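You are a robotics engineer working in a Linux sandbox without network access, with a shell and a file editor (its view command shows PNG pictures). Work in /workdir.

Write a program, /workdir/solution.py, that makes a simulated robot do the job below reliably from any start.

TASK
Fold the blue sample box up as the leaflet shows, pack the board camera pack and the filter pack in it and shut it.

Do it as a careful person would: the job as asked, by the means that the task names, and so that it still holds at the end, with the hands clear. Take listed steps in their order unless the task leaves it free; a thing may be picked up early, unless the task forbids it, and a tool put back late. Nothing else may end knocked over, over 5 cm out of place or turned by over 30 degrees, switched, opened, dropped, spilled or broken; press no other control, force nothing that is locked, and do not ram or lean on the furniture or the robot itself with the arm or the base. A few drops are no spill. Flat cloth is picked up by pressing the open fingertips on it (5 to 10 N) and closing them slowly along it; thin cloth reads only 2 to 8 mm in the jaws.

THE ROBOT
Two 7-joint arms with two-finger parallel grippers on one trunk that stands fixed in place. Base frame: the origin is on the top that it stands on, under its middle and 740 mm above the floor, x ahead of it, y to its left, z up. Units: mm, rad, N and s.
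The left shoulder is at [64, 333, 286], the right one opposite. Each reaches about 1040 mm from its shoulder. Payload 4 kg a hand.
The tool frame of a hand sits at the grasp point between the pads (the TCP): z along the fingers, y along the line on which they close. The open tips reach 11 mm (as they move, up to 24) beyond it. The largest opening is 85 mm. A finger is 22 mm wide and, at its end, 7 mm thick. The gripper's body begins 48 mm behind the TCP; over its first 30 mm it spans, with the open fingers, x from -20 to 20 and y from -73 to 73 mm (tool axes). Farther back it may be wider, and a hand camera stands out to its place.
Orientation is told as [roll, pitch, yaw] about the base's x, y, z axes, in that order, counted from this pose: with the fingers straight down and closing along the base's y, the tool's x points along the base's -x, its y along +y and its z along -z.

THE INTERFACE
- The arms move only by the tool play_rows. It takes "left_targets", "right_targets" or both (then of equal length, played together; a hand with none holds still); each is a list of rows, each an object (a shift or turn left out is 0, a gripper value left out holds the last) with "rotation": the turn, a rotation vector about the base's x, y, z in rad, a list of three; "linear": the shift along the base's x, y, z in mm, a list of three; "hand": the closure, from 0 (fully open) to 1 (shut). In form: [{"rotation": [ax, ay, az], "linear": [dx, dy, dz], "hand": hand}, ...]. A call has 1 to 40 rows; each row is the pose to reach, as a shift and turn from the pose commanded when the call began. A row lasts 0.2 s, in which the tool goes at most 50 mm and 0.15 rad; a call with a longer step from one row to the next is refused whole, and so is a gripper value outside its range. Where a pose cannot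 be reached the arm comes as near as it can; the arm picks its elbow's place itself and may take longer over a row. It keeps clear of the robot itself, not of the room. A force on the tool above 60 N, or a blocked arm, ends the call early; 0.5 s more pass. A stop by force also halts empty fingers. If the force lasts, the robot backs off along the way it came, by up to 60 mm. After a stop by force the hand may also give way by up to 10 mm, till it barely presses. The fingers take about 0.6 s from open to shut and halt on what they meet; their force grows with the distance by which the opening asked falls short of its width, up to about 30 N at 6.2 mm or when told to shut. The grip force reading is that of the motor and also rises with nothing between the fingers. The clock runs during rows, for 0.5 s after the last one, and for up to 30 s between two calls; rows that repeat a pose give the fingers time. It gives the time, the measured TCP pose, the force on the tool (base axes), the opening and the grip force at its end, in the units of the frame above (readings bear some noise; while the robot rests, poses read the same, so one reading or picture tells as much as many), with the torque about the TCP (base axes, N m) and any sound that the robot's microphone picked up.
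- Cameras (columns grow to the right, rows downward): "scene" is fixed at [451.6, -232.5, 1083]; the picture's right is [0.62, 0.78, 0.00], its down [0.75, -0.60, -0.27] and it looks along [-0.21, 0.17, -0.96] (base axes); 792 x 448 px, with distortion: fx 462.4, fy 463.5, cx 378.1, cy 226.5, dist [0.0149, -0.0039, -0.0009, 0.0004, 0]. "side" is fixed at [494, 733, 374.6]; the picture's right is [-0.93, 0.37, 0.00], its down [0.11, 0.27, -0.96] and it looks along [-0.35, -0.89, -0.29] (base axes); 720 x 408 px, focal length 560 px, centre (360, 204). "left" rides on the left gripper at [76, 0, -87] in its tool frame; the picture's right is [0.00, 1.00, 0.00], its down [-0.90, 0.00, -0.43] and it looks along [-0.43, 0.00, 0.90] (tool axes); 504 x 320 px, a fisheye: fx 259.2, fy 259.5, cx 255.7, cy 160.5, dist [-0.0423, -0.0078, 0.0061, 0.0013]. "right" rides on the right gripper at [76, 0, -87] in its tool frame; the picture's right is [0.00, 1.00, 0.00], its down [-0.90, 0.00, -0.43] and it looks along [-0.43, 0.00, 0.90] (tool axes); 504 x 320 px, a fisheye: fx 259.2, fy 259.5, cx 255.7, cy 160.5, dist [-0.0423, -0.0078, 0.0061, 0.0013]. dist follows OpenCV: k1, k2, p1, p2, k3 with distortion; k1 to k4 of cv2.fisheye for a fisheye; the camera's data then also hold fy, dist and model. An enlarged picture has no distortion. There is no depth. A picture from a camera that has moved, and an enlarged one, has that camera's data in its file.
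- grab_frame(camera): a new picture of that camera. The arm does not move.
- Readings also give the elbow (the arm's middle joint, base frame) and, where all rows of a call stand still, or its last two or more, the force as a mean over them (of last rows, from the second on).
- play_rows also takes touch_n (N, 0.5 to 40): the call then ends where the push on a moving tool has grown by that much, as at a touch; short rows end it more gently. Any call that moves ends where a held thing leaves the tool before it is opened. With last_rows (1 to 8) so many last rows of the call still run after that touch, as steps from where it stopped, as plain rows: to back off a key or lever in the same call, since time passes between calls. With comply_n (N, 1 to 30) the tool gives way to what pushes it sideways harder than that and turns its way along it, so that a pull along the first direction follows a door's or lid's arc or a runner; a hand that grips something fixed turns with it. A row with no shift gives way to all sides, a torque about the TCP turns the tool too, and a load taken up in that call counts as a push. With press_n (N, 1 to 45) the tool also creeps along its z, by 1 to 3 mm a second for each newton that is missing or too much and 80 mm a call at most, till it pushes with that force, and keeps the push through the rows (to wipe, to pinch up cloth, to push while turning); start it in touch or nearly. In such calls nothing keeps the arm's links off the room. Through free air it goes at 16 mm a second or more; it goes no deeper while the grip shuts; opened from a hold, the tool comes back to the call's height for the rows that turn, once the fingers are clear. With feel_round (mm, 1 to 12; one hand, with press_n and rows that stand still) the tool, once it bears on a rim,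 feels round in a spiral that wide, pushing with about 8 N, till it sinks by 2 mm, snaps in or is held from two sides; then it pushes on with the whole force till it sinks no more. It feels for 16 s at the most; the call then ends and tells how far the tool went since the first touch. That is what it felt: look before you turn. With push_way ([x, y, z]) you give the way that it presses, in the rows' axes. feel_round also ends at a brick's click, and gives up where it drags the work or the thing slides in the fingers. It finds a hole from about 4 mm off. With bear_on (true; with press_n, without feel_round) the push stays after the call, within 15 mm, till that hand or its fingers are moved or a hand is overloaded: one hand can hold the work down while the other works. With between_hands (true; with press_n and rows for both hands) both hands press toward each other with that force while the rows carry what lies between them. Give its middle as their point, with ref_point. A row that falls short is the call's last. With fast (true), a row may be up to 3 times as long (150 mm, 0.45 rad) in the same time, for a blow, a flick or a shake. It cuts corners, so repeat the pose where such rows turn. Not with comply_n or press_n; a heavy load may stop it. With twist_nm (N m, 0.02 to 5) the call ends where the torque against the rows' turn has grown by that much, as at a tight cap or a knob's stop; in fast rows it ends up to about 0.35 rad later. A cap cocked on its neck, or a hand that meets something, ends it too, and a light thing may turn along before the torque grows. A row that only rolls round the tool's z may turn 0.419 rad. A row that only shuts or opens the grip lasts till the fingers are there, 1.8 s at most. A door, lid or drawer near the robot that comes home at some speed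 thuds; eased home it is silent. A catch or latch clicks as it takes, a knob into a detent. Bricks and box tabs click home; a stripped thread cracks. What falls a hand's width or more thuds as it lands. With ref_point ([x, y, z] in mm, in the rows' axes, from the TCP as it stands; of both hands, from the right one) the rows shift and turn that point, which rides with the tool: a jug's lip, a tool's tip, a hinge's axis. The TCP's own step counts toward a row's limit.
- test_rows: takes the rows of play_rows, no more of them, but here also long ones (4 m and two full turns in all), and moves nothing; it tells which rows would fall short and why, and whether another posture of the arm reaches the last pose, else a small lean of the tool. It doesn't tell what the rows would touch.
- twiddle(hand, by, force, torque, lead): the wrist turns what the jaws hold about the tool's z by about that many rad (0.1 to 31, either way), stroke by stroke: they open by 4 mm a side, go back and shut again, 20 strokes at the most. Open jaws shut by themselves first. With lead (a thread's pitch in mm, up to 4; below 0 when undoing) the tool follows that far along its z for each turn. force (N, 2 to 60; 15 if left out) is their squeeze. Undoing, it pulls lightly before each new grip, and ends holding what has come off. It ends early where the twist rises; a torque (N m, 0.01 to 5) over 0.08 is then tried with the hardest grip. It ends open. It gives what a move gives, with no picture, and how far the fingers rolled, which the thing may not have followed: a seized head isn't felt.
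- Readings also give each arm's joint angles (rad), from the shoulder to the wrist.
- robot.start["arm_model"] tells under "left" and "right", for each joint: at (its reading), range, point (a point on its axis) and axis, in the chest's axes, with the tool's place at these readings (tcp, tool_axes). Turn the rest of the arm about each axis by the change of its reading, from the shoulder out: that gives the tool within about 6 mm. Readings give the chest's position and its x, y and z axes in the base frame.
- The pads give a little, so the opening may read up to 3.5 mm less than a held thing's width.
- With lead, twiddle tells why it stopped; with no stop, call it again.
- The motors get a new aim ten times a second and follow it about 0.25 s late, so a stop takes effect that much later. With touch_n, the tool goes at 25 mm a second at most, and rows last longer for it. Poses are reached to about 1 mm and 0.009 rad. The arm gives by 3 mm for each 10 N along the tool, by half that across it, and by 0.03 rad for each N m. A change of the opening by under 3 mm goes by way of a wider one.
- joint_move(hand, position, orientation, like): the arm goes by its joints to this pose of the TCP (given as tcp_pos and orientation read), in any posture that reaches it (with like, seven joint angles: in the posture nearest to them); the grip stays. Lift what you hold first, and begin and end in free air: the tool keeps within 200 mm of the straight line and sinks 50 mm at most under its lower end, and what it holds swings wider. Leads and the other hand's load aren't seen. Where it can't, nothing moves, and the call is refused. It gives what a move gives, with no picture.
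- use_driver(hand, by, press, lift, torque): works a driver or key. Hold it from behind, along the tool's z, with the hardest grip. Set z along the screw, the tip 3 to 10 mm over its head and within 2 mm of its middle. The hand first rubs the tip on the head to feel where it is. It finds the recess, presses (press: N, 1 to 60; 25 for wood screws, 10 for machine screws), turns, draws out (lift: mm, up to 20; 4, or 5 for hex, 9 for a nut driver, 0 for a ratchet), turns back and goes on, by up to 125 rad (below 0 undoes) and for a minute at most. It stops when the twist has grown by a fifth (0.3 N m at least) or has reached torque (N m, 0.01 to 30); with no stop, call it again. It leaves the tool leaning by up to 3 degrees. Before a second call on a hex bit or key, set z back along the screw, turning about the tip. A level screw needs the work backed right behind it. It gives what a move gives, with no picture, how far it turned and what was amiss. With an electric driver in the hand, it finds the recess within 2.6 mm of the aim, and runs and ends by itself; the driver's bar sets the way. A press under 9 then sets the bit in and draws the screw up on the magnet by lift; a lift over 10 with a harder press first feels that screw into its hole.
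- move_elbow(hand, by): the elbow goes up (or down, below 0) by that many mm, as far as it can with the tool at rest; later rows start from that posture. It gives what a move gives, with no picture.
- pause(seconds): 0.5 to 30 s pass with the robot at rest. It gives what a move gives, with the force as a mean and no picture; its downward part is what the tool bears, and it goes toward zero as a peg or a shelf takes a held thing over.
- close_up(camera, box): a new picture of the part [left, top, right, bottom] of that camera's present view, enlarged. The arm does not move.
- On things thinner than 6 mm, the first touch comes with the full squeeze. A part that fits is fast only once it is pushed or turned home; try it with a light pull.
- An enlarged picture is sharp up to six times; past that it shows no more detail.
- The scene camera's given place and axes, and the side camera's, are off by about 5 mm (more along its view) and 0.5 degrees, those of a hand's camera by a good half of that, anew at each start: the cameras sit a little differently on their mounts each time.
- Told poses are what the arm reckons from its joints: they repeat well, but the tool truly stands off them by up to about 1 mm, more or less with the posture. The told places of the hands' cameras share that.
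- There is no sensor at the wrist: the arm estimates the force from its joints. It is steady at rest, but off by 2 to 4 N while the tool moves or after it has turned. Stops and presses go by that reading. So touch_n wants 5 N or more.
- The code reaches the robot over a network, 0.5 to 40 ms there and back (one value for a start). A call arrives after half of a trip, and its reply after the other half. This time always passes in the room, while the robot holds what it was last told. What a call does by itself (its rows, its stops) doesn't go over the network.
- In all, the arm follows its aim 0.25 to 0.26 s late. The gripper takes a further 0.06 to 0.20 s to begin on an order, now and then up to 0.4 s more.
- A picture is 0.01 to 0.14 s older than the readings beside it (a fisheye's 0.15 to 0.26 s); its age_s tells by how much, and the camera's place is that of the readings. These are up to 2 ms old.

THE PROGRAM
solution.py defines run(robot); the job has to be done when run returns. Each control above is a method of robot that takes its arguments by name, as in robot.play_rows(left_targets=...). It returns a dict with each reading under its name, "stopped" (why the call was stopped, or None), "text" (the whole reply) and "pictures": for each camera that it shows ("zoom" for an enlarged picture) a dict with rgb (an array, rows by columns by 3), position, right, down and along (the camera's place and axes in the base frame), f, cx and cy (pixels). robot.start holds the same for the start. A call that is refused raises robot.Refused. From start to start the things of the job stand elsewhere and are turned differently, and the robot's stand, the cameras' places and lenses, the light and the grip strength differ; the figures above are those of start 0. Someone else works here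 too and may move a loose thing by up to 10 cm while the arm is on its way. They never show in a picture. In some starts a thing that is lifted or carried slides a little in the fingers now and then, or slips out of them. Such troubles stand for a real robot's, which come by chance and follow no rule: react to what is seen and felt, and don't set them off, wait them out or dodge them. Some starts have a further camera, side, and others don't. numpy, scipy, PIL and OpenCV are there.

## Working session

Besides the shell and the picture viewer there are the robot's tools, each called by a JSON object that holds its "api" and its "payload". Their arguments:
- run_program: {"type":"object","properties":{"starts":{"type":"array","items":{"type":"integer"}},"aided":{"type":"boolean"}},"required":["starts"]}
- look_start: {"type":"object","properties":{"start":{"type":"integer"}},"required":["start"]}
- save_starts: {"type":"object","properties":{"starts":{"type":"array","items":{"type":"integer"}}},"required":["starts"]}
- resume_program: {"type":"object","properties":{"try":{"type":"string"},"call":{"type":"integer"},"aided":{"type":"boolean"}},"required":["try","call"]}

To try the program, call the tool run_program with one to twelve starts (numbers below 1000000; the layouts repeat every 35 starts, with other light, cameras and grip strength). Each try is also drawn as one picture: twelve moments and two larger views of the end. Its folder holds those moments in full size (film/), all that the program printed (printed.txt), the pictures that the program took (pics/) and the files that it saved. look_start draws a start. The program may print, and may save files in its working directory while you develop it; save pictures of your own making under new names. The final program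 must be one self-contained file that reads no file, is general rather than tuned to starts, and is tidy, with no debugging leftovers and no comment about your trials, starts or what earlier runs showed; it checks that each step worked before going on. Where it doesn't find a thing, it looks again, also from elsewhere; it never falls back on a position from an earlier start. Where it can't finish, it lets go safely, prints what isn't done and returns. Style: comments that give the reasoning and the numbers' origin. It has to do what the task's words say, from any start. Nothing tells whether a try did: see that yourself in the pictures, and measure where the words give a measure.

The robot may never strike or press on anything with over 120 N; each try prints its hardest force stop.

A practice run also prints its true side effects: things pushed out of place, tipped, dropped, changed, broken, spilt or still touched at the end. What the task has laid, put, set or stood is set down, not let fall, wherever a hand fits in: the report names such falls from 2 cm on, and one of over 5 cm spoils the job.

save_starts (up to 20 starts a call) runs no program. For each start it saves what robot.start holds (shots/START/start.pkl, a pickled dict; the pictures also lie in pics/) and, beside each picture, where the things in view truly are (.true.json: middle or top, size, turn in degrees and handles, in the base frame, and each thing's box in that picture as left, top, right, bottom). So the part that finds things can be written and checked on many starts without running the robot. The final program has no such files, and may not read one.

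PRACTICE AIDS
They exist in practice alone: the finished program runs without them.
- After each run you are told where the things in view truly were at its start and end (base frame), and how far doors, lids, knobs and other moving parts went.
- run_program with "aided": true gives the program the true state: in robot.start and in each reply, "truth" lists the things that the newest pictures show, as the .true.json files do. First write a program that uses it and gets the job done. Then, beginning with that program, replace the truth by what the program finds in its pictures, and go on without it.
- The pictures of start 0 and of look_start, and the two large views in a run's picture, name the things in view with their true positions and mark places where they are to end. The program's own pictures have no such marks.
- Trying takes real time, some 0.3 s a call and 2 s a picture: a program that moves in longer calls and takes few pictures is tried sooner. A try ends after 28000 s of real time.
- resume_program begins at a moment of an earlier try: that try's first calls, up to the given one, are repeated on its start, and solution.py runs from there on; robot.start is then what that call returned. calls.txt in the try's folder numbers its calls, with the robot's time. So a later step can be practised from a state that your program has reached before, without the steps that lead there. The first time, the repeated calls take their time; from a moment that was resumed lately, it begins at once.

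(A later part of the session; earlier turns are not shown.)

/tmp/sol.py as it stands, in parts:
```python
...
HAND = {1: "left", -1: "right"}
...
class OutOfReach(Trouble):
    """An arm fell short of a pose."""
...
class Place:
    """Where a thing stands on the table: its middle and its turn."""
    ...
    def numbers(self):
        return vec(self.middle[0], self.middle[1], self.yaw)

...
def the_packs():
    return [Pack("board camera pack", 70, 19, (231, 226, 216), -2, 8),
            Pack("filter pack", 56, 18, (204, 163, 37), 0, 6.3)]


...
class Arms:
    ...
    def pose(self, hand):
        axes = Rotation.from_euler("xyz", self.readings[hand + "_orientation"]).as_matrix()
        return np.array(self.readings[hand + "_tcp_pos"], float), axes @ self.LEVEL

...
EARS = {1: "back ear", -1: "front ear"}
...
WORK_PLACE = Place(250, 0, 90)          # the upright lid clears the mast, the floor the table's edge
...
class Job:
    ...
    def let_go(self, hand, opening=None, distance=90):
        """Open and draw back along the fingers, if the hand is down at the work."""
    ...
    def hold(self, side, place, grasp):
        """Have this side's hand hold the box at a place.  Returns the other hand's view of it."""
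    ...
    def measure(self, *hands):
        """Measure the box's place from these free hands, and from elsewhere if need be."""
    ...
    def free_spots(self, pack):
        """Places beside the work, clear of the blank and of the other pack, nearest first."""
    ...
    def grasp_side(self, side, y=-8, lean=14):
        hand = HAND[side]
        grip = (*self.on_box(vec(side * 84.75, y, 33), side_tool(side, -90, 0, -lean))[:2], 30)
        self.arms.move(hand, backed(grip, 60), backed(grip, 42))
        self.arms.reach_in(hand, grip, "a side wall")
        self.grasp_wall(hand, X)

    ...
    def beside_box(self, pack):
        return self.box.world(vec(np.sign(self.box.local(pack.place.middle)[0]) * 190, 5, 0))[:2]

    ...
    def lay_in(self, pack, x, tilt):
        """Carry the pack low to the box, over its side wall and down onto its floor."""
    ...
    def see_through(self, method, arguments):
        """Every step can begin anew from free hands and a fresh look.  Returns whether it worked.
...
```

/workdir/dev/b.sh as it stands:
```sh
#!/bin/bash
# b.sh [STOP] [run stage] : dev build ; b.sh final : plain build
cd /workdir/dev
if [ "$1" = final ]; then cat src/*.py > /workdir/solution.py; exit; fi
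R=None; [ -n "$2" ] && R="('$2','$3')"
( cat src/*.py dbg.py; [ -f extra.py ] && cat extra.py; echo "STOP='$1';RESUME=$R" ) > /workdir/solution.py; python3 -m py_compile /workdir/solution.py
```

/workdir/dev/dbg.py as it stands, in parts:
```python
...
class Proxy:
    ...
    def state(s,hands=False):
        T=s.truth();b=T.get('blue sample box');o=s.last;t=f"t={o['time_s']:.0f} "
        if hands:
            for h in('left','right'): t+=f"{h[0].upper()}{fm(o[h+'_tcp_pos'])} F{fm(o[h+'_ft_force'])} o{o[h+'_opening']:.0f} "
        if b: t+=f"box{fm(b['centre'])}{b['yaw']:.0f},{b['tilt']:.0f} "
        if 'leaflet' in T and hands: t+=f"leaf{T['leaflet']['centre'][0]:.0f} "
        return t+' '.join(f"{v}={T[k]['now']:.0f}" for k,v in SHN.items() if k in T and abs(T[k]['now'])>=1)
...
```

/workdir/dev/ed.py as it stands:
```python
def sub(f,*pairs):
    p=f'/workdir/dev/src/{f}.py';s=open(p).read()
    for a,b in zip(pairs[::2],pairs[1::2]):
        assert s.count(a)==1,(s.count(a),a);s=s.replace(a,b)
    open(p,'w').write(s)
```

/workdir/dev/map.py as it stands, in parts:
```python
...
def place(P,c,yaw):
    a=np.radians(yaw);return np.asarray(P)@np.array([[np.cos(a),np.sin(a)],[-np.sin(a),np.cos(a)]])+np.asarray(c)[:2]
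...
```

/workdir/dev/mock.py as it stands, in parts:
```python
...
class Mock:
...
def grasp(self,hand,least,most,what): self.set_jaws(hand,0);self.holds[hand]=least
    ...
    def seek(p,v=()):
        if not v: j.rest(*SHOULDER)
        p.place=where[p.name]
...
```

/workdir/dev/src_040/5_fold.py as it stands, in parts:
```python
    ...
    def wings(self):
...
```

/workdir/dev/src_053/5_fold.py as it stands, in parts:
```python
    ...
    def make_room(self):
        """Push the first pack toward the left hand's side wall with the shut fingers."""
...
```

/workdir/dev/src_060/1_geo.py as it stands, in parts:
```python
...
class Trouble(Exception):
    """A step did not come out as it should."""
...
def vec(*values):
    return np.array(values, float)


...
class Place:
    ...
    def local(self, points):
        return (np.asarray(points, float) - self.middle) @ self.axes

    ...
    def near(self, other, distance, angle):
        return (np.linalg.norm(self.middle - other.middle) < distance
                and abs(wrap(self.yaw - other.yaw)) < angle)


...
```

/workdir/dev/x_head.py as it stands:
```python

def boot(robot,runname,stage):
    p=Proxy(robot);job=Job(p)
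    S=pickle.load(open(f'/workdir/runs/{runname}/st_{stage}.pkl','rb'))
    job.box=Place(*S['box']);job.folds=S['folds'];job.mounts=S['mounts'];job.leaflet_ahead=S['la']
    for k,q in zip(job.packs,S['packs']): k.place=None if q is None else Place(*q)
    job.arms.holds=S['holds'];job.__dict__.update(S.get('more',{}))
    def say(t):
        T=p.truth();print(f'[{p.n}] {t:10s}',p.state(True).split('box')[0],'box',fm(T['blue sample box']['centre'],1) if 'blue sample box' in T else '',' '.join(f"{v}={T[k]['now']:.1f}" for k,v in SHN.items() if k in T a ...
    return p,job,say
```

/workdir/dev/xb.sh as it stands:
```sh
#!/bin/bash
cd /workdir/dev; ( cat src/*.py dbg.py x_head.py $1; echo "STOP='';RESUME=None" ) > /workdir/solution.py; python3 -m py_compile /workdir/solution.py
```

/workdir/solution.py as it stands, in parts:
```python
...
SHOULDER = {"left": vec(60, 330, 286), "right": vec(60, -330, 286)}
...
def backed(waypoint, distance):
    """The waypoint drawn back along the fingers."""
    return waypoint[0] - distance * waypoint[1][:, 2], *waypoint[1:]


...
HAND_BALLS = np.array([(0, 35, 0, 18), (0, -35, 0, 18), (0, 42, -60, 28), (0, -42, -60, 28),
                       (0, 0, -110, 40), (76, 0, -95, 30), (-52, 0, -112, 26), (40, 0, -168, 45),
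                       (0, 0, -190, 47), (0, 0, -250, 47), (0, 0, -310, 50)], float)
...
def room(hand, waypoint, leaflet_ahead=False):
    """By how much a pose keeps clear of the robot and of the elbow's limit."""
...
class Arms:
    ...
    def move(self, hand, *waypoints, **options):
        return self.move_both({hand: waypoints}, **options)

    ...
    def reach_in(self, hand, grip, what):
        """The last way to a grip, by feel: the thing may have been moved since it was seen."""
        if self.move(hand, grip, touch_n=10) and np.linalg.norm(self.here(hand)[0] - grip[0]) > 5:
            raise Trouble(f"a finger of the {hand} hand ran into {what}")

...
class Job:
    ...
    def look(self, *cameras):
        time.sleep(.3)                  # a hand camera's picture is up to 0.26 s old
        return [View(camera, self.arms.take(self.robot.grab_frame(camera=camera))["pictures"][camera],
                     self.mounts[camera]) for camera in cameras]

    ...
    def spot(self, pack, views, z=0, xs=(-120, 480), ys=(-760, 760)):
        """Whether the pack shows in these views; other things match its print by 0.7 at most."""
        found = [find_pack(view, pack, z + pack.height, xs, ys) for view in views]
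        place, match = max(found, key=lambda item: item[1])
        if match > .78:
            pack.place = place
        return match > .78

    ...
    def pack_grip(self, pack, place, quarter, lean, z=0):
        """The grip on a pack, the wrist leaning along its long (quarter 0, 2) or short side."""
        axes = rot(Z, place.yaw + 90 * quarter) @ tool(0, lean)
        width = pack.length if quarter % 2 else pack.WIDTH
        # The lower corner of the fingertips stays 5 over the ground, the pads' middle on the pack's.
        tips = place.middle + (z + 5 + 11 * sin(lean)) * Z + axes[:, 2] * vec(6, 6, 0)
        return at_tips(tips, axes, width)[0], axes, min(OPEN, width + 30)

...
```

```bash
cd /workdir/dev; diff -r src src_060 && echo same; cp ../solution.py solution_060.py; python3 - <<'E'
from ed import sub
sub('1_geo',
"        self.out_of_reach = []          # grips that the arms could not take where it lies\n",
"        self.failed_grips = []          # (grip, where the pack lay) since it was last taken\n")
sub('4_job',
'''LOW = 14                                # packs are carried this high, so that a slip does no harm
''',
'''LOW = 14                                # packs are carried this high, so that a slip does no harm
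# Corners of two blocks round the open box: the tray, and the upright lid with its wings.
# The fingers' links stand out of the hand's balls, so the tray's block has 8 to spare.
OPEN_BOX = [(vec(-97, -62, 0), vec(97, 62, 72)), (vec(-130, 50, 64), vec(130, 75, 225))]
''',
'''    def plan_pick(self, pack, goals, grips, least=5):
''',
'''    def room_to_pick(self, hand, waypoint):
        """Once the box stands, the hand has to keep clear of it too: a pack may slip beside it."""
        balls = self.box.local(waypoint[0] + HAND_BALLS[:, :3] @ waypoint[1].T)
        gaps = [(np.linalg.norm(balls - np.clip(balls, *block), axis=1) - HAND_BALLS[:, 3]).min()
                for block in (OPEN_BOX if self.folds else [])]
        return min([room(hand, waypoint, self.leaflet_ahead)] + gaps)

    def plan_pick(self, pack, goals, grips, least=5):
''',
'''        plans = []
        for hand in SHOULDER:
            for quarter, lean in grips:
                if (hand, quarter, lean) in pack.out_of_reach:
                    continue
''',
'''        failed = [grip for grip, place in pack.failed_grips if place.near(pack.place, 15, 15)]
        plans = []
        for hand in SHOULDER:
            for quarter, lean in grips:
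                if (hand, quarter, lean) in failed:
                    continue
''',
'''                        gap = min(room(hand, waypoint, self.leaflet_ahead)
                                  for waypoint in [grip, backed(grip, 110)] + way)
''',
'''                        gap = min(self.room_to_pick(hand, waypoint)
                                  for waypoint in [grip, backed(grip, 110)] + way)
''',
'''        try:
            arms.move(hand, (vec(max(above[0][0], 240), above[0][1], 240), *above[1:]), above)
            x, y = planned.middle[:2]
            seen = self.spot(pack, self.look(hand), 0, (x - 130, x + 130), (y - 130, y + 130))
            if not seen or not pack.place.near(planned, 25, 15):
                raise Trouble(f"{what} has been moved")
            grip = self.pack_grip(pack, pack.place, quarter, lean)
            arms.move(hand, backed(grip, 35))
            arms.reach_in(hand, grip, what)
        except OutOfReach:
            pack.out_of_reach.append((hand, quarter, lean))
            raise
        width = pack.length if quarter % 2 else pack.WIDTH
        arms.grasp(hand, width - 6, width + 3, what)
        pack.out_of_reach = []
''',
'''        try:
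            arms.move(hand, (vec(max(above[0][0], 240), above[0][1], 240), *above[1:]), above)
            x, y = planned.middle[:2]
            seen = self.spot(pack, self.look(hand), 0, (x - 130, x + 130), (y - 130, y + 130))
            if not seen or not pack.place.near(planned, 25, 15):
                raise Trouble(f"{what} has been moved")
            grip = self.pack_grip(pack, pack.place, quarter, lean)
            arms.move(hand, backed(grip, 35))
            arms.reach_in(hand, grip, what)
        except Trouble:                 # if the pack is found there again, another grip is tried
            pack.failed_grips.append(((hand, quarter, lean), planned))
            raise
        width = pack.length if quarter % 2 else pack.WIDTH
        arms.grasp(hand, width - 6, width + 3, what)
        pack.failed_grips = []
''')
E
grep -n "OutOfReach\|out_of_reach" src/*.py mock.py dbg.py; sed -n 26,36p src/1_geo.py; sed -n 74,92p src/1_geo.py
```

```text
same
src/1_geo.py:32:class OutOfReach(Trouble):
src/3_arms.py:245:                raise OutOfReach(f"the {hand} hand cannot reach its place")


class Trouble(Exception):
    """A step did not come out as it should."""


class OutOfReach(Trouble):
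    """An arm fell short of a pose."""


# ------------------------------------------------------------------ geometry
class Place:
    """Where a thing stands on the table: its middle and its turn."""

    def __init__(self, x, y, yaw):
        self.middle = vec(x, y, 0)
        self.yaw = wrap(yaw)
        self.axes = rot(Z, yaw)

    def world(self, points):
        return np.asarray(points, float) @ self.axes.T + self.middle

    def local(self, points):
        return (np.asarray(points, float) - self.middle) @ self.axes

    def numbers(self):
        return vec(self.middle[0], self.middle[1], self.yaw)

    def near(self, other, distance, angle):
        return (np.linalg.norm(self.middle - other.middle) < distance
```

```bash
cd /workdir/dev; python3 - <<'E'
from ed import sub
sub('1_geo','''class OutOfReach(Trouble):
    """An arm fell short of a pose."""


''','')
sub('3_arms','raise OutOfReach(','raise Trouble(')
E
cat src/*.py > cand.py; cat > tp.py <<'E'
import numpy as np, cand as S, solution_060 as O
def mk(M,la,box=(250,0,90)):
    j=M.Job.__new__(M.Job); j.packs=M.the_packs(); j.box=M.Place(*box); j.folds={'front':90}; j.leaflet_ahead=la; return j
grips=[(q,l) for q in range(4) for l in (10,20,30,40)]
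f=lambda p: None if p is None else (p[0],p[1],p[2],tuple(np.round(p[3].numbers())))
for la in (False,True):
  for k in (0,1):
    for side in (1,-1):
      for y in (114,125,140,160,175,190,230,372):
        for yaw in (0,25):
          if y<125 and yaw: continue
          j=mk(S,la); p=j.packs[k]; p.place=S.Place(245,side*y,yaw)
          a=j.plan_pick(p,[j.beside_box(p)],[(0,20),(2,20)])
          b=None if a else (j.plan_pick(p,j.free_spots(p),grips) or ('T',j.plan_pick(p,j.free_spots(p),grips,-15)))
          o=mk(O,la); q=o.packs[k]; q.place=O.Place(245,side*y,yaw); c=o.plan_pick(q,[o.beside_box(q)],[(0,20),(2,20)])
          if (k==1 and side<0) or (b and b[0]=='T') or (a and f(a)!=f(c)):
            print(la,k,side*y,yaw,'old',f(c),'new',f(a),'aside',('T',f(b[1])) if b and b[0]=='T' else f(b))
E
time python3 tp.py | sed 's/np.float64//g'
```

```text
False 0 114 0 old ('left', 0, 20, ((245.0), (190.0), (0.0))) new None aside ('T', None)
False 0 125 0 old ('left', 0, 20, ((245.0), (190.0), (0.0))) new None aside ('T', None)
False 0 125 25 old ('left', 0, 20, ((245.0), (190.0), (0.0))) new None aside ('T', None)
False 0 140 0 old ('left', 0, 20, ((245.0), (190.0), (0.0))) new None aside ('T', ('left', 0, 10, ((245.0), (372.0), (0.0))))
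False 0 140 25 old ('left', 0, 20, ((245.0), (190.0), (0.0))) new None aside ('T', ('left', 0, 10, ((245.0), (372.0), (0.0))))
False 0 160 0 old ('left', 0, 20, ((245.0), (190.0), (0.0))) new None aside ('T', ('left', 0, 10, ((245.0), (372.0), (0.0))))
False 0 -114 0 old ('left', 0, 20, ((245.0), (-190.0), (0.0))) new None aside ('T', None)
False 0 -125 0 old ('left', 0, 20, ((245.0), (-190.0), (0.0))) new None aside ('T', None)
False 0 -125 25 old ('left', 0, 20, ((245.0), (-190.0), (0.0))) new None aside ('T', ('right', 3, 40, ((270.0), (-235.0), (0.0))))
False 0 -140 0 old ('left', 0, 20, ((245.0), (-190.0), (0.0))) new None aside ('T', ('right', 0, 10, ((245.0), (-372.0), (0.0))))
False 0 -140 25 old ('left', 0, 20, ((245.0), (-190.0), (0.0))) new None aside ('T', ('right', 0, 10, ((245.0), (-372.0), (0.0))))
False 0 -160 0 old ('left', 0, 20, ((245.0), (-190.0), (0.0))) new None aside ('T', ('right', 0, 10, ((245.0), (-372.0), (0.0))))
False 0 -160 25 old ('left', 0, 20, ((245.0), (-190.0), (0.0))) new None aside ('T', ('right', 0, 10, ((245.0), (-372.0), (0.0))))
False 1 114 0 old ('left', 0, 20, ((245.0), (190.0), (0.0))) new None aside ('T', None)
False 1 125 0 old ('left', 0, 20, ((245.0), (190.0), (0.0))) new None aside ('T', None)
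False 1 125 25 old ('left', 0, 20, ((245.0), (190.0), (0.0))) new None aside ('T', None)
False 1 140 0 old ('left', 0, 20, ((245.0), (190.0), (0.0))) new None aside ('T', ('left', 0, 10, ((245.0), (372.0), (0.0))))
False 1 140 25 old ('left', 0, 20, ((245.0), (190.0), (0.0))) new None aside ('T', ('left', 0, 10, ((245.0), (372.0), (0.0))))
False 1 -114 0 old ('left', 0, 20, ((245.0), (-190.0), (0.0))) new None aside ('T', None)
False 1 -125 0 old ('left', 0, 20, ((245.0), (-190.0), (0.0))) new None aside ('T', None)
False 1 -125 25 old ('left', 0, 20, ((245.0), (-190.0), (0.0))) new None aside ('T', ('right', 3, 40, ((270.0), (-235.0), (0.0))))
False 1 -140 0 old ('left', 0, 20, ((245.0), (-190.0), (0.0))) new None aside ('T', ('right', 0, 10, ((245.0), (-372.0), (0.0))))
False 1 -140 25 old ('left', 0, 20, ((245.0), (-190.0), (0.0))) new None aside ('T', ('right', 0, 10, ((245.0), (-372.0), (0.0))))
False 1 -160 0 old ('left', 0, 20, ((245.0), (-190.0), (0.0))) new None aside ('left', 3, 10, ((270.0), (-235.0), (-180.0)))
False 1 -160 25 old ('left', 0, 20, ((245.0), (-190.0), (0.0))) new None aside ('left', 3, 10, ((270.0), (-235.0), (-180.0)))
False 1 -175 0 old ('left', 0, 20, ((245.0), (-190.0), (0.0))) new ('left', 0, 20, ((245.0), (-190.0), (0.0))) aside None
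False 1 -175 25 old ('left', 0, 20, ((245.0), (-190.0), (0.0))) new None aside ('left', 0, 10, ((270.0), (-235.0), (0.0)))
False 1 -190 0 old ('left', 0, 20, ((245.0), (-190.0), (0.0))) new ('left', 0, 20, ((245.0), (-190.0), (0.0))) aside None
False 1 -190 25 old ('left', 0, 20, ((245.0), (-190.0), (0.0))) new ('left', 0, 20, ((245.0), (-190.0), (0.0))) aside None
False 1 -230 0 old ('left', 0, 20, ((245.0), (-190.0), (0.0))) new ('left', 0, 20, ((245.0), (-190.0), (0.0))) aside None
False 1 -230 25 old ('left', 0, 20, ((245.0), (-190.0), (0.0))) new ('left', 0, 20, ((245.0), (-190.0), (0.0))) aside None
False 1 -372 0 old ('right', 0, 20, ((245.0), (-190.0), (0.0))) new ('right', 0, 20, ((245.0), (-190.0), (0.0))) aside None
False 1 -372 25 old ('right', 0, 20, ((245.0), (-190.0), (0.0))) new ('right', 0, 20, ((245.0), (-190.0), (0.0))) aside None
True 0 114 0 old ('right', 2, 20, ((245.0), (190.0), (-180.0))) new None aside ('T', None)
True 0 125 0 old ('right', 2, 20, ((245.0), (190.0), (-180.0))) new None aside ('T', None)
True 0 125 25 old ('left', 0, 20, ((245.0), (190.0), (0.0))) new None aside ('T', None)
True 0 140 0 old ('left', 0, 20, ((245.0), (190.0), (0.0))) new None aside ('T', ('left', 0, 10, ((245.0), (372.0), (0.0))))
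True 0 140 25 old ('left', 0, 20, ((245.0), (190.0), (0.0))) new None aside ('T', ('left', 0, 10, ((245.0), (372.0), (0.0))))
True 0 160 0 old ('left', 0, 20, ((245.0), (190.0), (0.0))) new None aside ('T', ('left', 0, 10, ((245.0), (372.0), (0.0))))
True 0 -114 0 old ('left', 2, 20, ((245.0), (-190.0), (-180.0))) new None aside ('T', None)
True 0 -125 0 old ('left', 2, 20, ((245.0), (-190.0), (-180.0))) new None aside ('T', None)
True 0 -125 25 old ('left', 0, 20, ((245.0), (-190.0), (0.0))) new None aside ('T', ('right', 3, 40, ((270.0), (-235.0), (0.0))))
True 0 -140 0 old ('left', 0, 20, ((245.0), (-190.0), (0.0))) new None aside ('T', ('right', 0, 10, ((245.0), (-372.0), (0.0))))
True 0 -140 25 old ('left', 0, 20, ((245.0), (-190.0), (0.0))) new None aside ('T', ('right', 0, 10, ((245.0), (-372.0), (0.0))))
True 0 -160 0 old ('left', 0, 20, ((245.0), (-190.0), (0.0))) new None aside ('T', ('right', 0, 10, ((245.0), (-372.0), (0.0))))
True 0 -160 25 old ('left', 0, 20, ((245.0), (-190.0), (0.0))) new None aside ('T', ('right', 0, 10, ((245.0), (-372.0), (0.0))))
True 1 114 0 old ('right', 2, 20, ((245.0), (190.0), (-180.0))) new None aside ('T', None)
True 1 125 0 old ('right', 2, 20, ((245.0), (190.0), (-180.0))) new None aside ('T', None)
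True 1 125 25 old ('left', 0, 20, ((245.0), (190.0), (0.0))) new None aside ('T', None)
True 1 140 0 old ('left', 0, 20, ((245.0), (190.0), (0.0))) new None aside ('T', ('left', 0, 10, ((245.0), (372.0), (0.0))))
True 1 140 25 old ('left', 0, 20, ((245.0), (190.0), (0.0))) new None aside ('T', ('left', 0, 10, ((245.0), (372.0), (0.0))))
True 1 -114 0 old ('left', 2, 20, ((245.0), (-190.0), (-180.0))) new None aside ('T', None)
True 1 -125 0 old ('left', 2, 20, ((245.0), (-190.0), (-180.0))) new None aside ('T', None)
True 1 -125 25 old ('left', 0, 20, ((245.0), (-190.0), (0.0))) new None aside ('T', ('right', 3, 40, ((270.0), (-235.0), (0.0))))
True 1 -140 0 old ('left', 0, 20, ((245.0), (-190.0), (0.0))) new None aside ('T', ('right', 0, 10, ((245.0), (-372.0), (0.0))))
True 1 -140 25 old ('left', 0, 20, ((245.0), (-190.0), (0.0))) new None aside ('T', ('right', 0, 10, ((245.0), (-372.0), (0.0))))
True 1 -160 0 old ('left', 0, 20, ((245.0), (-190.0), (0.0))) new None aside ('left', 3, 10, ((270.0), (-235.0), (-180.0)))
True 1 -160 25 old ('left', 0, 20, ((245.0), (-190.0), (0.0))) new None aside ('left', 3, 10, ((270.0), (-235.0), (-180.0)))
True 1 -175 0 old ('left', 0, 20, ((245.0), (-190.0), (0.0))) new ('left', 0, 20, ((245.0), (-190.0), (0.0))) aside None
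True 1 -175 25 old ('left', 0, 20, ((245.0), (-190.0), (0.0))) new None aside ('left', 0, 10, ((270.0), (-235.0), (0.0)))
True 1 -190 0 old ('left', 0, 20, ((245.0), (-190.0), (0.0))) new ('left', 0, 20, ((245.0), (-190.0), (0.0))) aside None
True 1 -190 25 old ('left', 0, 20, ((245.0), (-190.0), (0.0))) new ('left', 0, 20, ((245.0), (-190.0), (0.0))) aside None
True 1 -230 0 old ('left', 0, 20, ((245.0), (-190.0), (0.0))) new ('left', 0, 20, ((245.0), (-190.0), (0.0))) aside None
True 1 -230 25 old ('left', 0, 20, ((245.0), (-190.0), (0.0))) new ('left', 0, 20, ((245.0), (-190.0), (0.0))) aside None
True 1 -372 0 old ('right', 0, 20, ((245.0), (-190.0), (0.0))) new ('right', 0, 20, ((245.0), (-190.0), (0.0))) aside None
True 1 -372 25 old ('right', 0, 20, ((245.0), (-190.0), (0.0))) new ('right', 0, 20, ((245.0), (-190.0), (0.0))) aside None
real	1m28.981s
user	1m28.889s
sys	0m0.144s
```

```bash
cd /workdir/dev; python3 - <<'E'
from ed import sub
sub('5_fold',
'''    def fetch(self, pack):
''',
'''    def make_room(self, pack):
        """A pack that has slipped may lie close to a wall: slide the box away from it.

        The open hand spans 73 and the wall stands at 89, so 180 leaves about 20 between them.
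        """
        x = self.box.local(pack.place.middle)[0]
        if abs(x) < 180:
            side = -1 if x > 0 else 1
            place = Place(WORK_PLACE.middle[0], pack.place.middle[1] + side * 200, 90)
            self.hold(side, place, lambda: self.grasp_side(side, -25, 18))
            self.let_go(HAND[side])
            self.measure(*SHOULDER)

    def fetch(self, pack):
''',
'''            self.seek(pack, views)
            self.lay_in(''',
'''            self.seek(pack, views)
            self.make_room(pack)
            self.lay_in(''')
sub('4_job','keep clear of it too: a pack may slip beside it.','keep clear of it too.')
E
cat > x70.py <<'E'
DROP=None      # share of the way over the wall at which the test opens the jaws
def run(robot):
    p=Proxy(robot);job=Job(p);t0=time.time()
    job.box=Place(250,0,90);job.leaflet_ahead=True;job.table=(-60,320);job.side_taken=1
    job.folds={'front':90,'back':86}
    for s in (1,-1):
        job.folds.update({(n,s):90 for n in('outer','rim','inner')});job.folds.update({(e,s):88 for e in EARS.values()})
    job.packs[0].place=Place(250,40,0)
    steps=job.steps()
    for st in steps[10:]:
        print(f'[{p.n}] == {st[0]} real{time.time()-t0:.0f} {p.state()}')
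        if not job.see_through(*st[1:]): print('GAVE UP');break
    job.look('scene');print(f'[{p.n}] END real{time.time()-t0:.0f}',p.state(True));print(' '*3000)
E
./xb.sh x70.py
```

```text
(no output)
```

{"api": "resume_program", "payload": {"try": "062_start731", "call": 391, "aided": true}}

```text
start 731: the program ran to its end; ended at 1274 s after 239 calls; force stops 1, the hardest at 60 N; side effects: none; picture: runs/063_start731/film.png
truly, at the start (base frame, mm): blue sample box middle [31.0, 161.0, 2.0], turned -72.0 degrees; board camera pack middle [157.0, 450.0, 10.0], turned -127.0 degrees; blue sample box inside top [34.0, 162.0, 3.0], turned -72.0 degrees; filter pack middle [-3.0, -113.0, 9.0], turned -123.0 degrees; leaflet middle [423.0, 115.0, 133.0], turned -86.0 degrees; blue sample box right lid wing middle [221.0, 118.0, 2.0], turned to 0.0 degrees (shut 90.0, open 0.0); blue sample box tuck flap middle [265.0, 236.0, 2.0], turned to -0.0 degrees (shut 90.0, open 0.0); blue sample box right back ear middle [143.0, 83.0, 2.0], turned to 0.0 degrees (shut 90.0, open 0.0); blue sample box lid middle [190.0, 212.0, 2.0], turned to -0.0 degrees (shut 90.0, open 0.0); blue sample box back wall middle [111.0, 187.0, 2.0], turned to -0.0 degrees (shut 90.0, open 0.0); blue sample box right inner wall middle [87.0, -16.0, 2.0], turned to 0.0 degrees (shut 90.0, open 0.0); blue sample box right wall top middle [77.0, 16.0, 2.0], turned to 0.0 degrees (shut 90.0, open 0.0); blue sample box right outer wall middle [67.0, 48.0, 2.0], turned to -0.0 degrees (shut 90.0, open 0.0); blue sample box left lid wing middle [160.0, 307.0, 2.0], turned to 0.0 degrees (shut 90.0, open 0.0)
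truly, at the end (base frame, mm): blue sample box middle [253.0, 35.0, 2.0], turned 92.0 degrees; board camera pack middle [244.0, 78.0, 13.0], turned -175.0 degrees; blue sample box inside top [249.0, 34.0, 3.0], turned 92.0 degrees; filter pack middle [250.0, 9.0, 12.0], turned 2.0 degrees; leaflet middle [451.0, 120.0, 133.0], turned -87.0 degrees; blue sample box right wall top middle [250.0, 120.0, 63.0], turned to 89.9 degrees (shut 90.0, open 0.0); blue sample box right lid wing middle [251.0, 110.0, 75.0], turned to 93.1 degrees (shut 90.0, open 0.0); blue sample box right front ear middle [283.0, 121.0, 33.0], turned to 89.4 degrees (shut 90.0, open 0.0); blue sample box right outer wall middle [250.0, 123.0, 32.0], turned to 89.5 degrees (shut 90.0, open 0.0); blue sample box right inner wall middle [251.0, 116.0, 33.0], turned to 89.4 degrees (shut 90.0, open 0.0); blue sample box right back ear middle [219.0, 119.0, 31.0], turned to 89.5 degrees (shut 90.0, open 0.0); blue sample box tuck flap middle [310.0, 36.0, 127.0], turned to 25.5 degrees (shut 90.0, open 0.0); blue sample box left wall top middle [256.0, -51.0, 63.0], turned to 91.0 degrees (shut 90.0, open 0.0); blue sample box left lid wing middle [256.0, -41.0, 75.0], turned to 92.5 degrees (shut 90.0, open 0.0); blue sample box left front ear middle [289.0, -49.0, 33.0], turned to 89.4 degrees (shut 90.0, open 0.0); blue sample box lid middle [240.0, 34.0, 93.0], turned to 56.5 degrees (shut 90.0, open 0.0)
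truly, parts that move: blue sample box right lid wing turns from 90 (shut) to 0 (open) degrees: 0 at the start, -0.2 to 158.2 on the way, 93.1 at the end; blue sample box tuck flap turns from 90 (shut) to 0 (open) degrees: -0 at the start, -0.7 to 105.6 on the way, 25.5 at the end; blue sample box right back ear turns from 90 (shut) to 0 (open) degrees: 0 at the start, -43.5 to 141.2 on the way, 89.5 at the end; blue sample box lid turns from 90 (shut) to 0 (open) degrees: -0 at the start, -2.9 to 90.8 on the way, 56.5 at the end; blue sample box back wall turns from 90 (shut) to 0 (open) degrees: -0 at the start, -0.1 to 152.3 on the way, 88.3 at the end; blue sample box right inner wall turns from 90 (shut) to 0 (open) degrees: 0 at the start, -0.1 to 109.3 on the way, 89.4 at the end; blue sample box right wall top turns from 90 (shut) to 0 (open) degrees: 0 at the start, -0.2 to 95 on the way, 89.9 at the end; blue sample box right outer wall turns from 90 (shut) to 0 (open) degrees: -0 at the start, -0.2 to 90.4 on the way, 89.5 at the end
```

```bash
cd /workdir/runs/063_start731; cut -c1-330 printed.txt | grep -v '^ *$'
```

```text
[0] == packing the filter pack real0 t=807 box(251 1 2)90,0 rfe=90 lfe=90 ro=90 rt=92 ri=87 lo=90 lt=92 li=87 rw=1 lw=1
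  [3] locate True (254.3 2.7 89.7) err(3.3 1.7 -0.3) f24
  [3] spot filter True (252 -386 -0) ('(246 -378 9)', 0.0)
  [7] spot filter True (253 -383 -1) ('(246 -378 9)', 0.0)
   [12] >> stopped in row 9 (right hand): the held thing left the tool; the commanded pose is now the measured one
Setback: the right hand lost its hold
  [12] at ['pack_in:1761', 'lay_in:1700', 'move:720', 'move_both:701', 'check_holds:640'] t=828 L(360 420 245) F(-2 -0 0) o85 R(254 -22 109) F(-2 1 1) o0 box(251 1 2)90,0 F=90 B=86 lfe=90 lbe=89 rt=92 ri=87 lo=90 lt=92 li=87 lw=1
  [21] locate True (254.4 2.6 89.9) err(3.4 1.6 -0.1) f21
  [21] spot filter False  ('(239 -136 9)', -2.0)
  [26] spot filter False  ('(239 -136 9)', -2.0)
  [27] spot filter True (246 -141 -2) ('(239 -136 9)', -2.0)
  [30] locate True (254.7 2.2 89.9) err(3.7 1.2 -0.1) f20
  [35] locate True (251.8 58.9 90.1) err(6.8 -0.1 0.1) f27
  [40] locate True (249.1 60.8 89.8) err(4.1 1.8 -0.2) f21
  [44] spot filter True (243 -134 -2) ('(239 -136 9)', -2.0)
  [55] locate True (248.7 61.2 89.4) err(3.7 2.2 -0.6) f38
  [55] spot filter True (244 34 0) ('(241 30 12)', 0.0)
  packed True (-27.4 4.5) -89
[55] == folding the lid's first wing real123 t=891 box(245 59 2)90,0 F=90 rfe=90 rbe=89 ro=90 rt=91 ri=88 lt=92 rw=1 lw=1
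  [57] locate True (248.8 61.1 89.5) err(3.8 2.1 -0.5) f36
  [62] locate True (264.5 -39.4 90.0) err(1.5 0.6 -0.0) f28
  [74] locate True (264.9 -38.7 89.9) err(1.9 1.3 -0.1) f31
  seen ('wing', 1) 96
[74] == folding its other wing real219 t=933 box(263 -40 2)90,0 F=90 B=87 rfe=90 lfe=90 lbe=90 rt=91 ri=88 lo=90 lt=93 li=88 L=-1 lw=1
  [82] locate True (269.8 39.6 90.1) err(5.8 -0.4 0.1) f19
  [94] locate True (270.4 39.2 90.2) err(7.4 -0.8 0.2) f29
  seen ('wing', -1) 96
[94] == creasing its tuck real323 t=977 box(263 40 2)90,0 F=90 B=89 rfe=90 lfe=90 rbe=90 ro=90 rt=91 ri=89 li=88 L=-1 rw=93
  [96] locate True (250.5 39.5 90.1) err(6.5 -1.5 0.1) f23
[104] == shutting the lid real361 t=997 box(258 41 2)90,0 F=90 B=89 rfe=90 rbe=90 ro=90 rt=91 ri=89 rw=93 lw=93 T=33
  [112] locate True (263.6 36.1 90.8) err(7.6 -3.9 -0.2) f34
  steered t=1025 box(256 40 2)91,0 F=90 rfe=90 lfe=90 rbe=90 ro=90 rt=90 ri=89 lt=92 L=59 rw=93 lw=93 T=100
  press_lid 68.3 t=1035 box(257 40 2)91,0 F=86 rfe=90 lfe=89 rbe=90 ro=90 rt=90 ri=89 lt=92 L=51 rw=93 lw=93 T=48
Setback: the lid met something on its way down
  [120] at ['shut_lid:1889'] t=1035 L(283 140 81) F(-2 1 17) o45 R(308 1 148) F(2 -0 1) o44 box(257 40 2)91,0 F=86 rfe=90 lfe=89 rbe=90 ro=90 rt=90 ri=89 lt=92 L=51 rw=93 lw=93 T=48
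   [121] >> stopped in row 2 (left hand): the held thing left the tool; the commanded pose is now the measured one
  [132] locate True (261.1 35.8 91.1) err(4.1 -3.2 0.1) f11
  [136] locate True (263.8 35.5 90.8) err(6.8 -3.5 -0.2) f10
  steered t=1071 box(256 39 2)90,0 F=86 rfe=90 lfe=89 rbe=90 ro=90 rt=90 ri=89 lt=91 L=76 rw=94 lw=93 T=75
  press_lid 64.4 t=1082 box(256 39 2)90,0 F=86 rfe=90 lfe=89 rbe=90 ro=90 rt=90 ri=89 lt=91 L=83 rw=93 lw=93 T=38
   [144] >> stopped in row 2 (left hand): the held thing left the tool; the commanded pose is now the measured one
  [148] locate True (262.4 35.5 91.3) err(6.4 -3.5 1.3) f19
Setback: the lid did not stay shut
  [148] at ['shut_lid:1895'] t=1087 L(320 150 245) F(-0 0 2) o85 R(320 -150 245) F(-1 1 0) o84 box(256 39 2)90,0 leaf451 rfe=89 lfe=89 rbe=90 ro=90 rt=90 ri=89 lt=91 L=54 rw=93 lw=93 T=39
  [153] locate True (261.5 35.5 91.2) err(5.5 -3.5 1.2) f22
  [157] locate True (261.6 32.0 91.9) err(7.6 -4.0 -0.1) f15
  steered t=1115 box(254 36 2)92,0 F=86 rfe=90 lfe=89 rbe=90 ro=90 rt=90 ri=89 lt=91 L=84 rw=93 lw=93 T=49
  press_lid 67.6 t=1124 box(254 36 2)92,0 F=86 rfe=90 lfe=89 rbe=90 ro=90 rt=90 ri=89 lt=91 L=54 rw=93 lw=93 T=37
Setback: the lid met something on its way down
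  [164] at ['shut_lid:1889'] t=1124 L(278 136 82) F(1 1 17) o44 R(306 -1 149) F(-2 0 0) o44 box(254 36 2)92,0 F=86 rfe=90 lfe=89 rbe=90 ro=90 rt=90 ri=89 lt=91 L=54 rw=93 lw=93 T=37
   [165] >> stopped in row 2 (left hand): the held thing left the tool; the commanded pose is now the measured one
  [176] locate True (258.3 32.1 92.3) err(4.3 -3.9 0.3) f13
  [180] locate True (260.5 31.8 92.5) err(6.5 -4.2 0.5) f14
  steered t=1162 box(253 35 2)92,0 F=86 rfe=90 lfe=89 rbe=90 ro=90 rt=90 ri=89 lt=91 L=79 rw=98 lw=93 T=55
  press_lid 79.3 t=1172 box(253 35 2)92,0 F=86 B=90 rfe=90 rbe=90 ro=90 rt=90 ri=89 lt=91 L=54 rw=93 lw=93 T=49
Setback: the lid met something on its way down
  [187] at ['shut_lid:1889'] t=1172 L(272 132 84) F(0 2 16) o44 R(306 -1 160) F(-1 -1 1) o44 box(253 35 2)92,0 F=86 B=90 rfe=90 rbe=90 ro=90 rt=90 ri=89 lt=91 L=54 rw=93 lw=93 T=49
   [188] >> stopped in row 2 (left hand): the held thing left the tool; the commanded pose is now the measured one
  [199] locate True (257.7 31.6 92.0) err(4.7 -3.4 0.0) f11
  [203] locate True (260.2 31.5 92.5) err(6.2 -3.5 0.5) f14
  steered t=1209 box(253 35 2)92,0 F=86 rfe=90 lfe=89 rbe=90 ro=90 rt=90 ri=89 lt=91 L=85 rw=93 lw=92 T=50
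  press_lid 64.5 t=1218 box(253 35 2)92,0 F=86 rfe=90 lfe=89 rbe=90 ro=90 rt=90 ri=89 lt=91 L=61 rw=93 lw=92 T=27
   [211] >> stopped in row 2 (left hand): the held thing left the tool; the commanded pose is now the measured one
  [215] locate True (257.9 31.3 90.8) err(4.9 -3.7 -1.2) f15
Setback: the lid did not stay shut
  [215] at ['shut_lid:1895'] t=1224 L(320 150 245) F(-1 -0 1) o84 R(320 -150 246) F(-1 2 0) o85 box(253 35 2)92,0 leaf451 rfe=89 lfe=89 rbe=90 ro=90 rt=90 ri=89 lt=91 L=56 rw=93 lw=92 T=28
  [220] locate True (258.1 31.5 90.8) err(5.1 -3.5 -1.2) f14
  [224] locate True (260.8 30.8 91.9) err(7.8 -4.2 -0.1) f30
  steered t=1252 box(253 35 2)92,0 F=85 rfe=90 lfe=89 rbe=90 ro=90 rt=90 ri=89 lt=91 L=86 rw=93 lw=92 T=29
  press_lid 64.5 t=1262 box(253 35 2)92,0 F=85 rfe=90 lfe=89 rbe=90 ro=90 rt=90 ri=89 lt=91 L=62 rw=93 lw=92 T=24
  [236] locate True (258.3 31.4 90.9) err(5.3 -3.6 -1.1) f19
Setback: the lid did not stay shut
  [236] at ['shut_lid:1895'] t=1268 L(320 150 245) F(-1 -3 2) o85 R(319 -149 244) F(-0 -2 1) o85 box(253 35 2)92,0 leaf451 rfe=89 lfe=89 rbe=90 ro=90 rt=90 ri=89 lt=91 L=56 rw=93 lw=92 T=26
GAVE UP
[239] END real835 t=1274 L(360 420 245) F(-0 -2 4) o85 R(360 -418 245) F(-0 -2 1) o85 box(253 35 2)92,0 leaf451 rfe=89 lfe=89 rbe=90 ro=90 rt=90 ri=89 lt=91 L=56 rw=93 lw=92 T=26
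```

```bash
cd /workdir/dev; ./b.sh final; rm -rf src_064; cp -r src src_064; md5sum ../solution.py; diff solution_060.py ../solution.py; python3 -m pyflakes ../solution.py 2>&1 | head; awk 'length>105' ../solution.py | wc -l
```

```text
580158498f8d0b1124900c3b60cbe796  ../solution.py
32,35d31
< class OutOfReach(Trouble):
<     """An arm fell short of a pose."""
< 
< 
199c195
<         self.out_of_reach = []          # grips that the arms could not take where it lies
---
>         self.failed_grips = []          # (grip, where the pack lay) since it was last taken
720c716
<                 raise OutOfReach(f"the {hand} hand cannot reach its place")
---
>                 raise Trouble(f"the {hand} hand cannot reach its place")
823a820,822
> # Corners of two blocks round the open box: the tray, and the upright lid with its wings.
> # The fingers' links stand out of the hand's balls, so the tray's block has 8 to spare.
> OPEN_BOX = [(vec(-97, -62, 0), vec(97, 62, 72)), (vec(-130, 50, 64), vec(130, 75, 225))]
1083a1083,1089
>     def room_to_pick(self, hand, waypoint):
>         """Once the box stands, the hand has to keep clear of it too."""
>         balls = self.box.local(waypoint[0] + HAND_BALLS[:, :3] @ waypoint[1].T)
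>         gaps = [(np.linalg.norm(balls - np.clip(balls, *block), axis=1) - HAND_BALLS[:, 3]).min()
>                 for block in (OPEN_BOX if self.folds else [])]
>         return min([room(hand, waypoint, self.leaflet_ahead)] + gaps)
> 
1085a1092
>         failed = [grip for grip, place in pack.failed_grips if place.near(pack.place, 15, 15)]
1089c1096
<                 if (hand, quarter, lean) in pack.out_of_reach:
---
>                 if (hand, quarter, lean) in failed:
1097c1104
<                         gap = min(room(hand, waypoint, self.leaflet_ahead)
---
>                         gap = min(self.room_to_pick(hand, waypoint)
1118,1119c1125,1126
<         except OutOfReach:
<             pack.out_of_reach.append((hand, quarter, lean))
---
>         except Trouble:                 # if the pack is found there again, another grip is tried
>             pack.failed_grips.append(((hand, quarter, lean), planned))
1123c1130
<         pack.out_of_reach = []
---
>         pack.failed_grips = []
1651a1659,1671
>     def make_room(self, pack):
>         """A pack that has slipped may lie close to a wall: slide the box away from it.
> 
>         The open hand spans 73 and the wall stands at 89, so 180 leaves about 20 between them.
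>         """
>         x = self.box.local(pack.place.middle)[0]
>         if abs(x) < 180:
>             side = -1 if x > 0 else 1
>             place = Place(WORK_PLACE.middle[0], pack.place.middle[1] + side * 200, 90)
>             self.hold(side, place, lambda: self.grasp_side(side, -25, 18))
>             self.let_go(HAND[side])
>             self.measure(*SHOULDER)
> 
1739a1760
>             self.make_room(pack)
python3.13: No module named pyflakes
0
```

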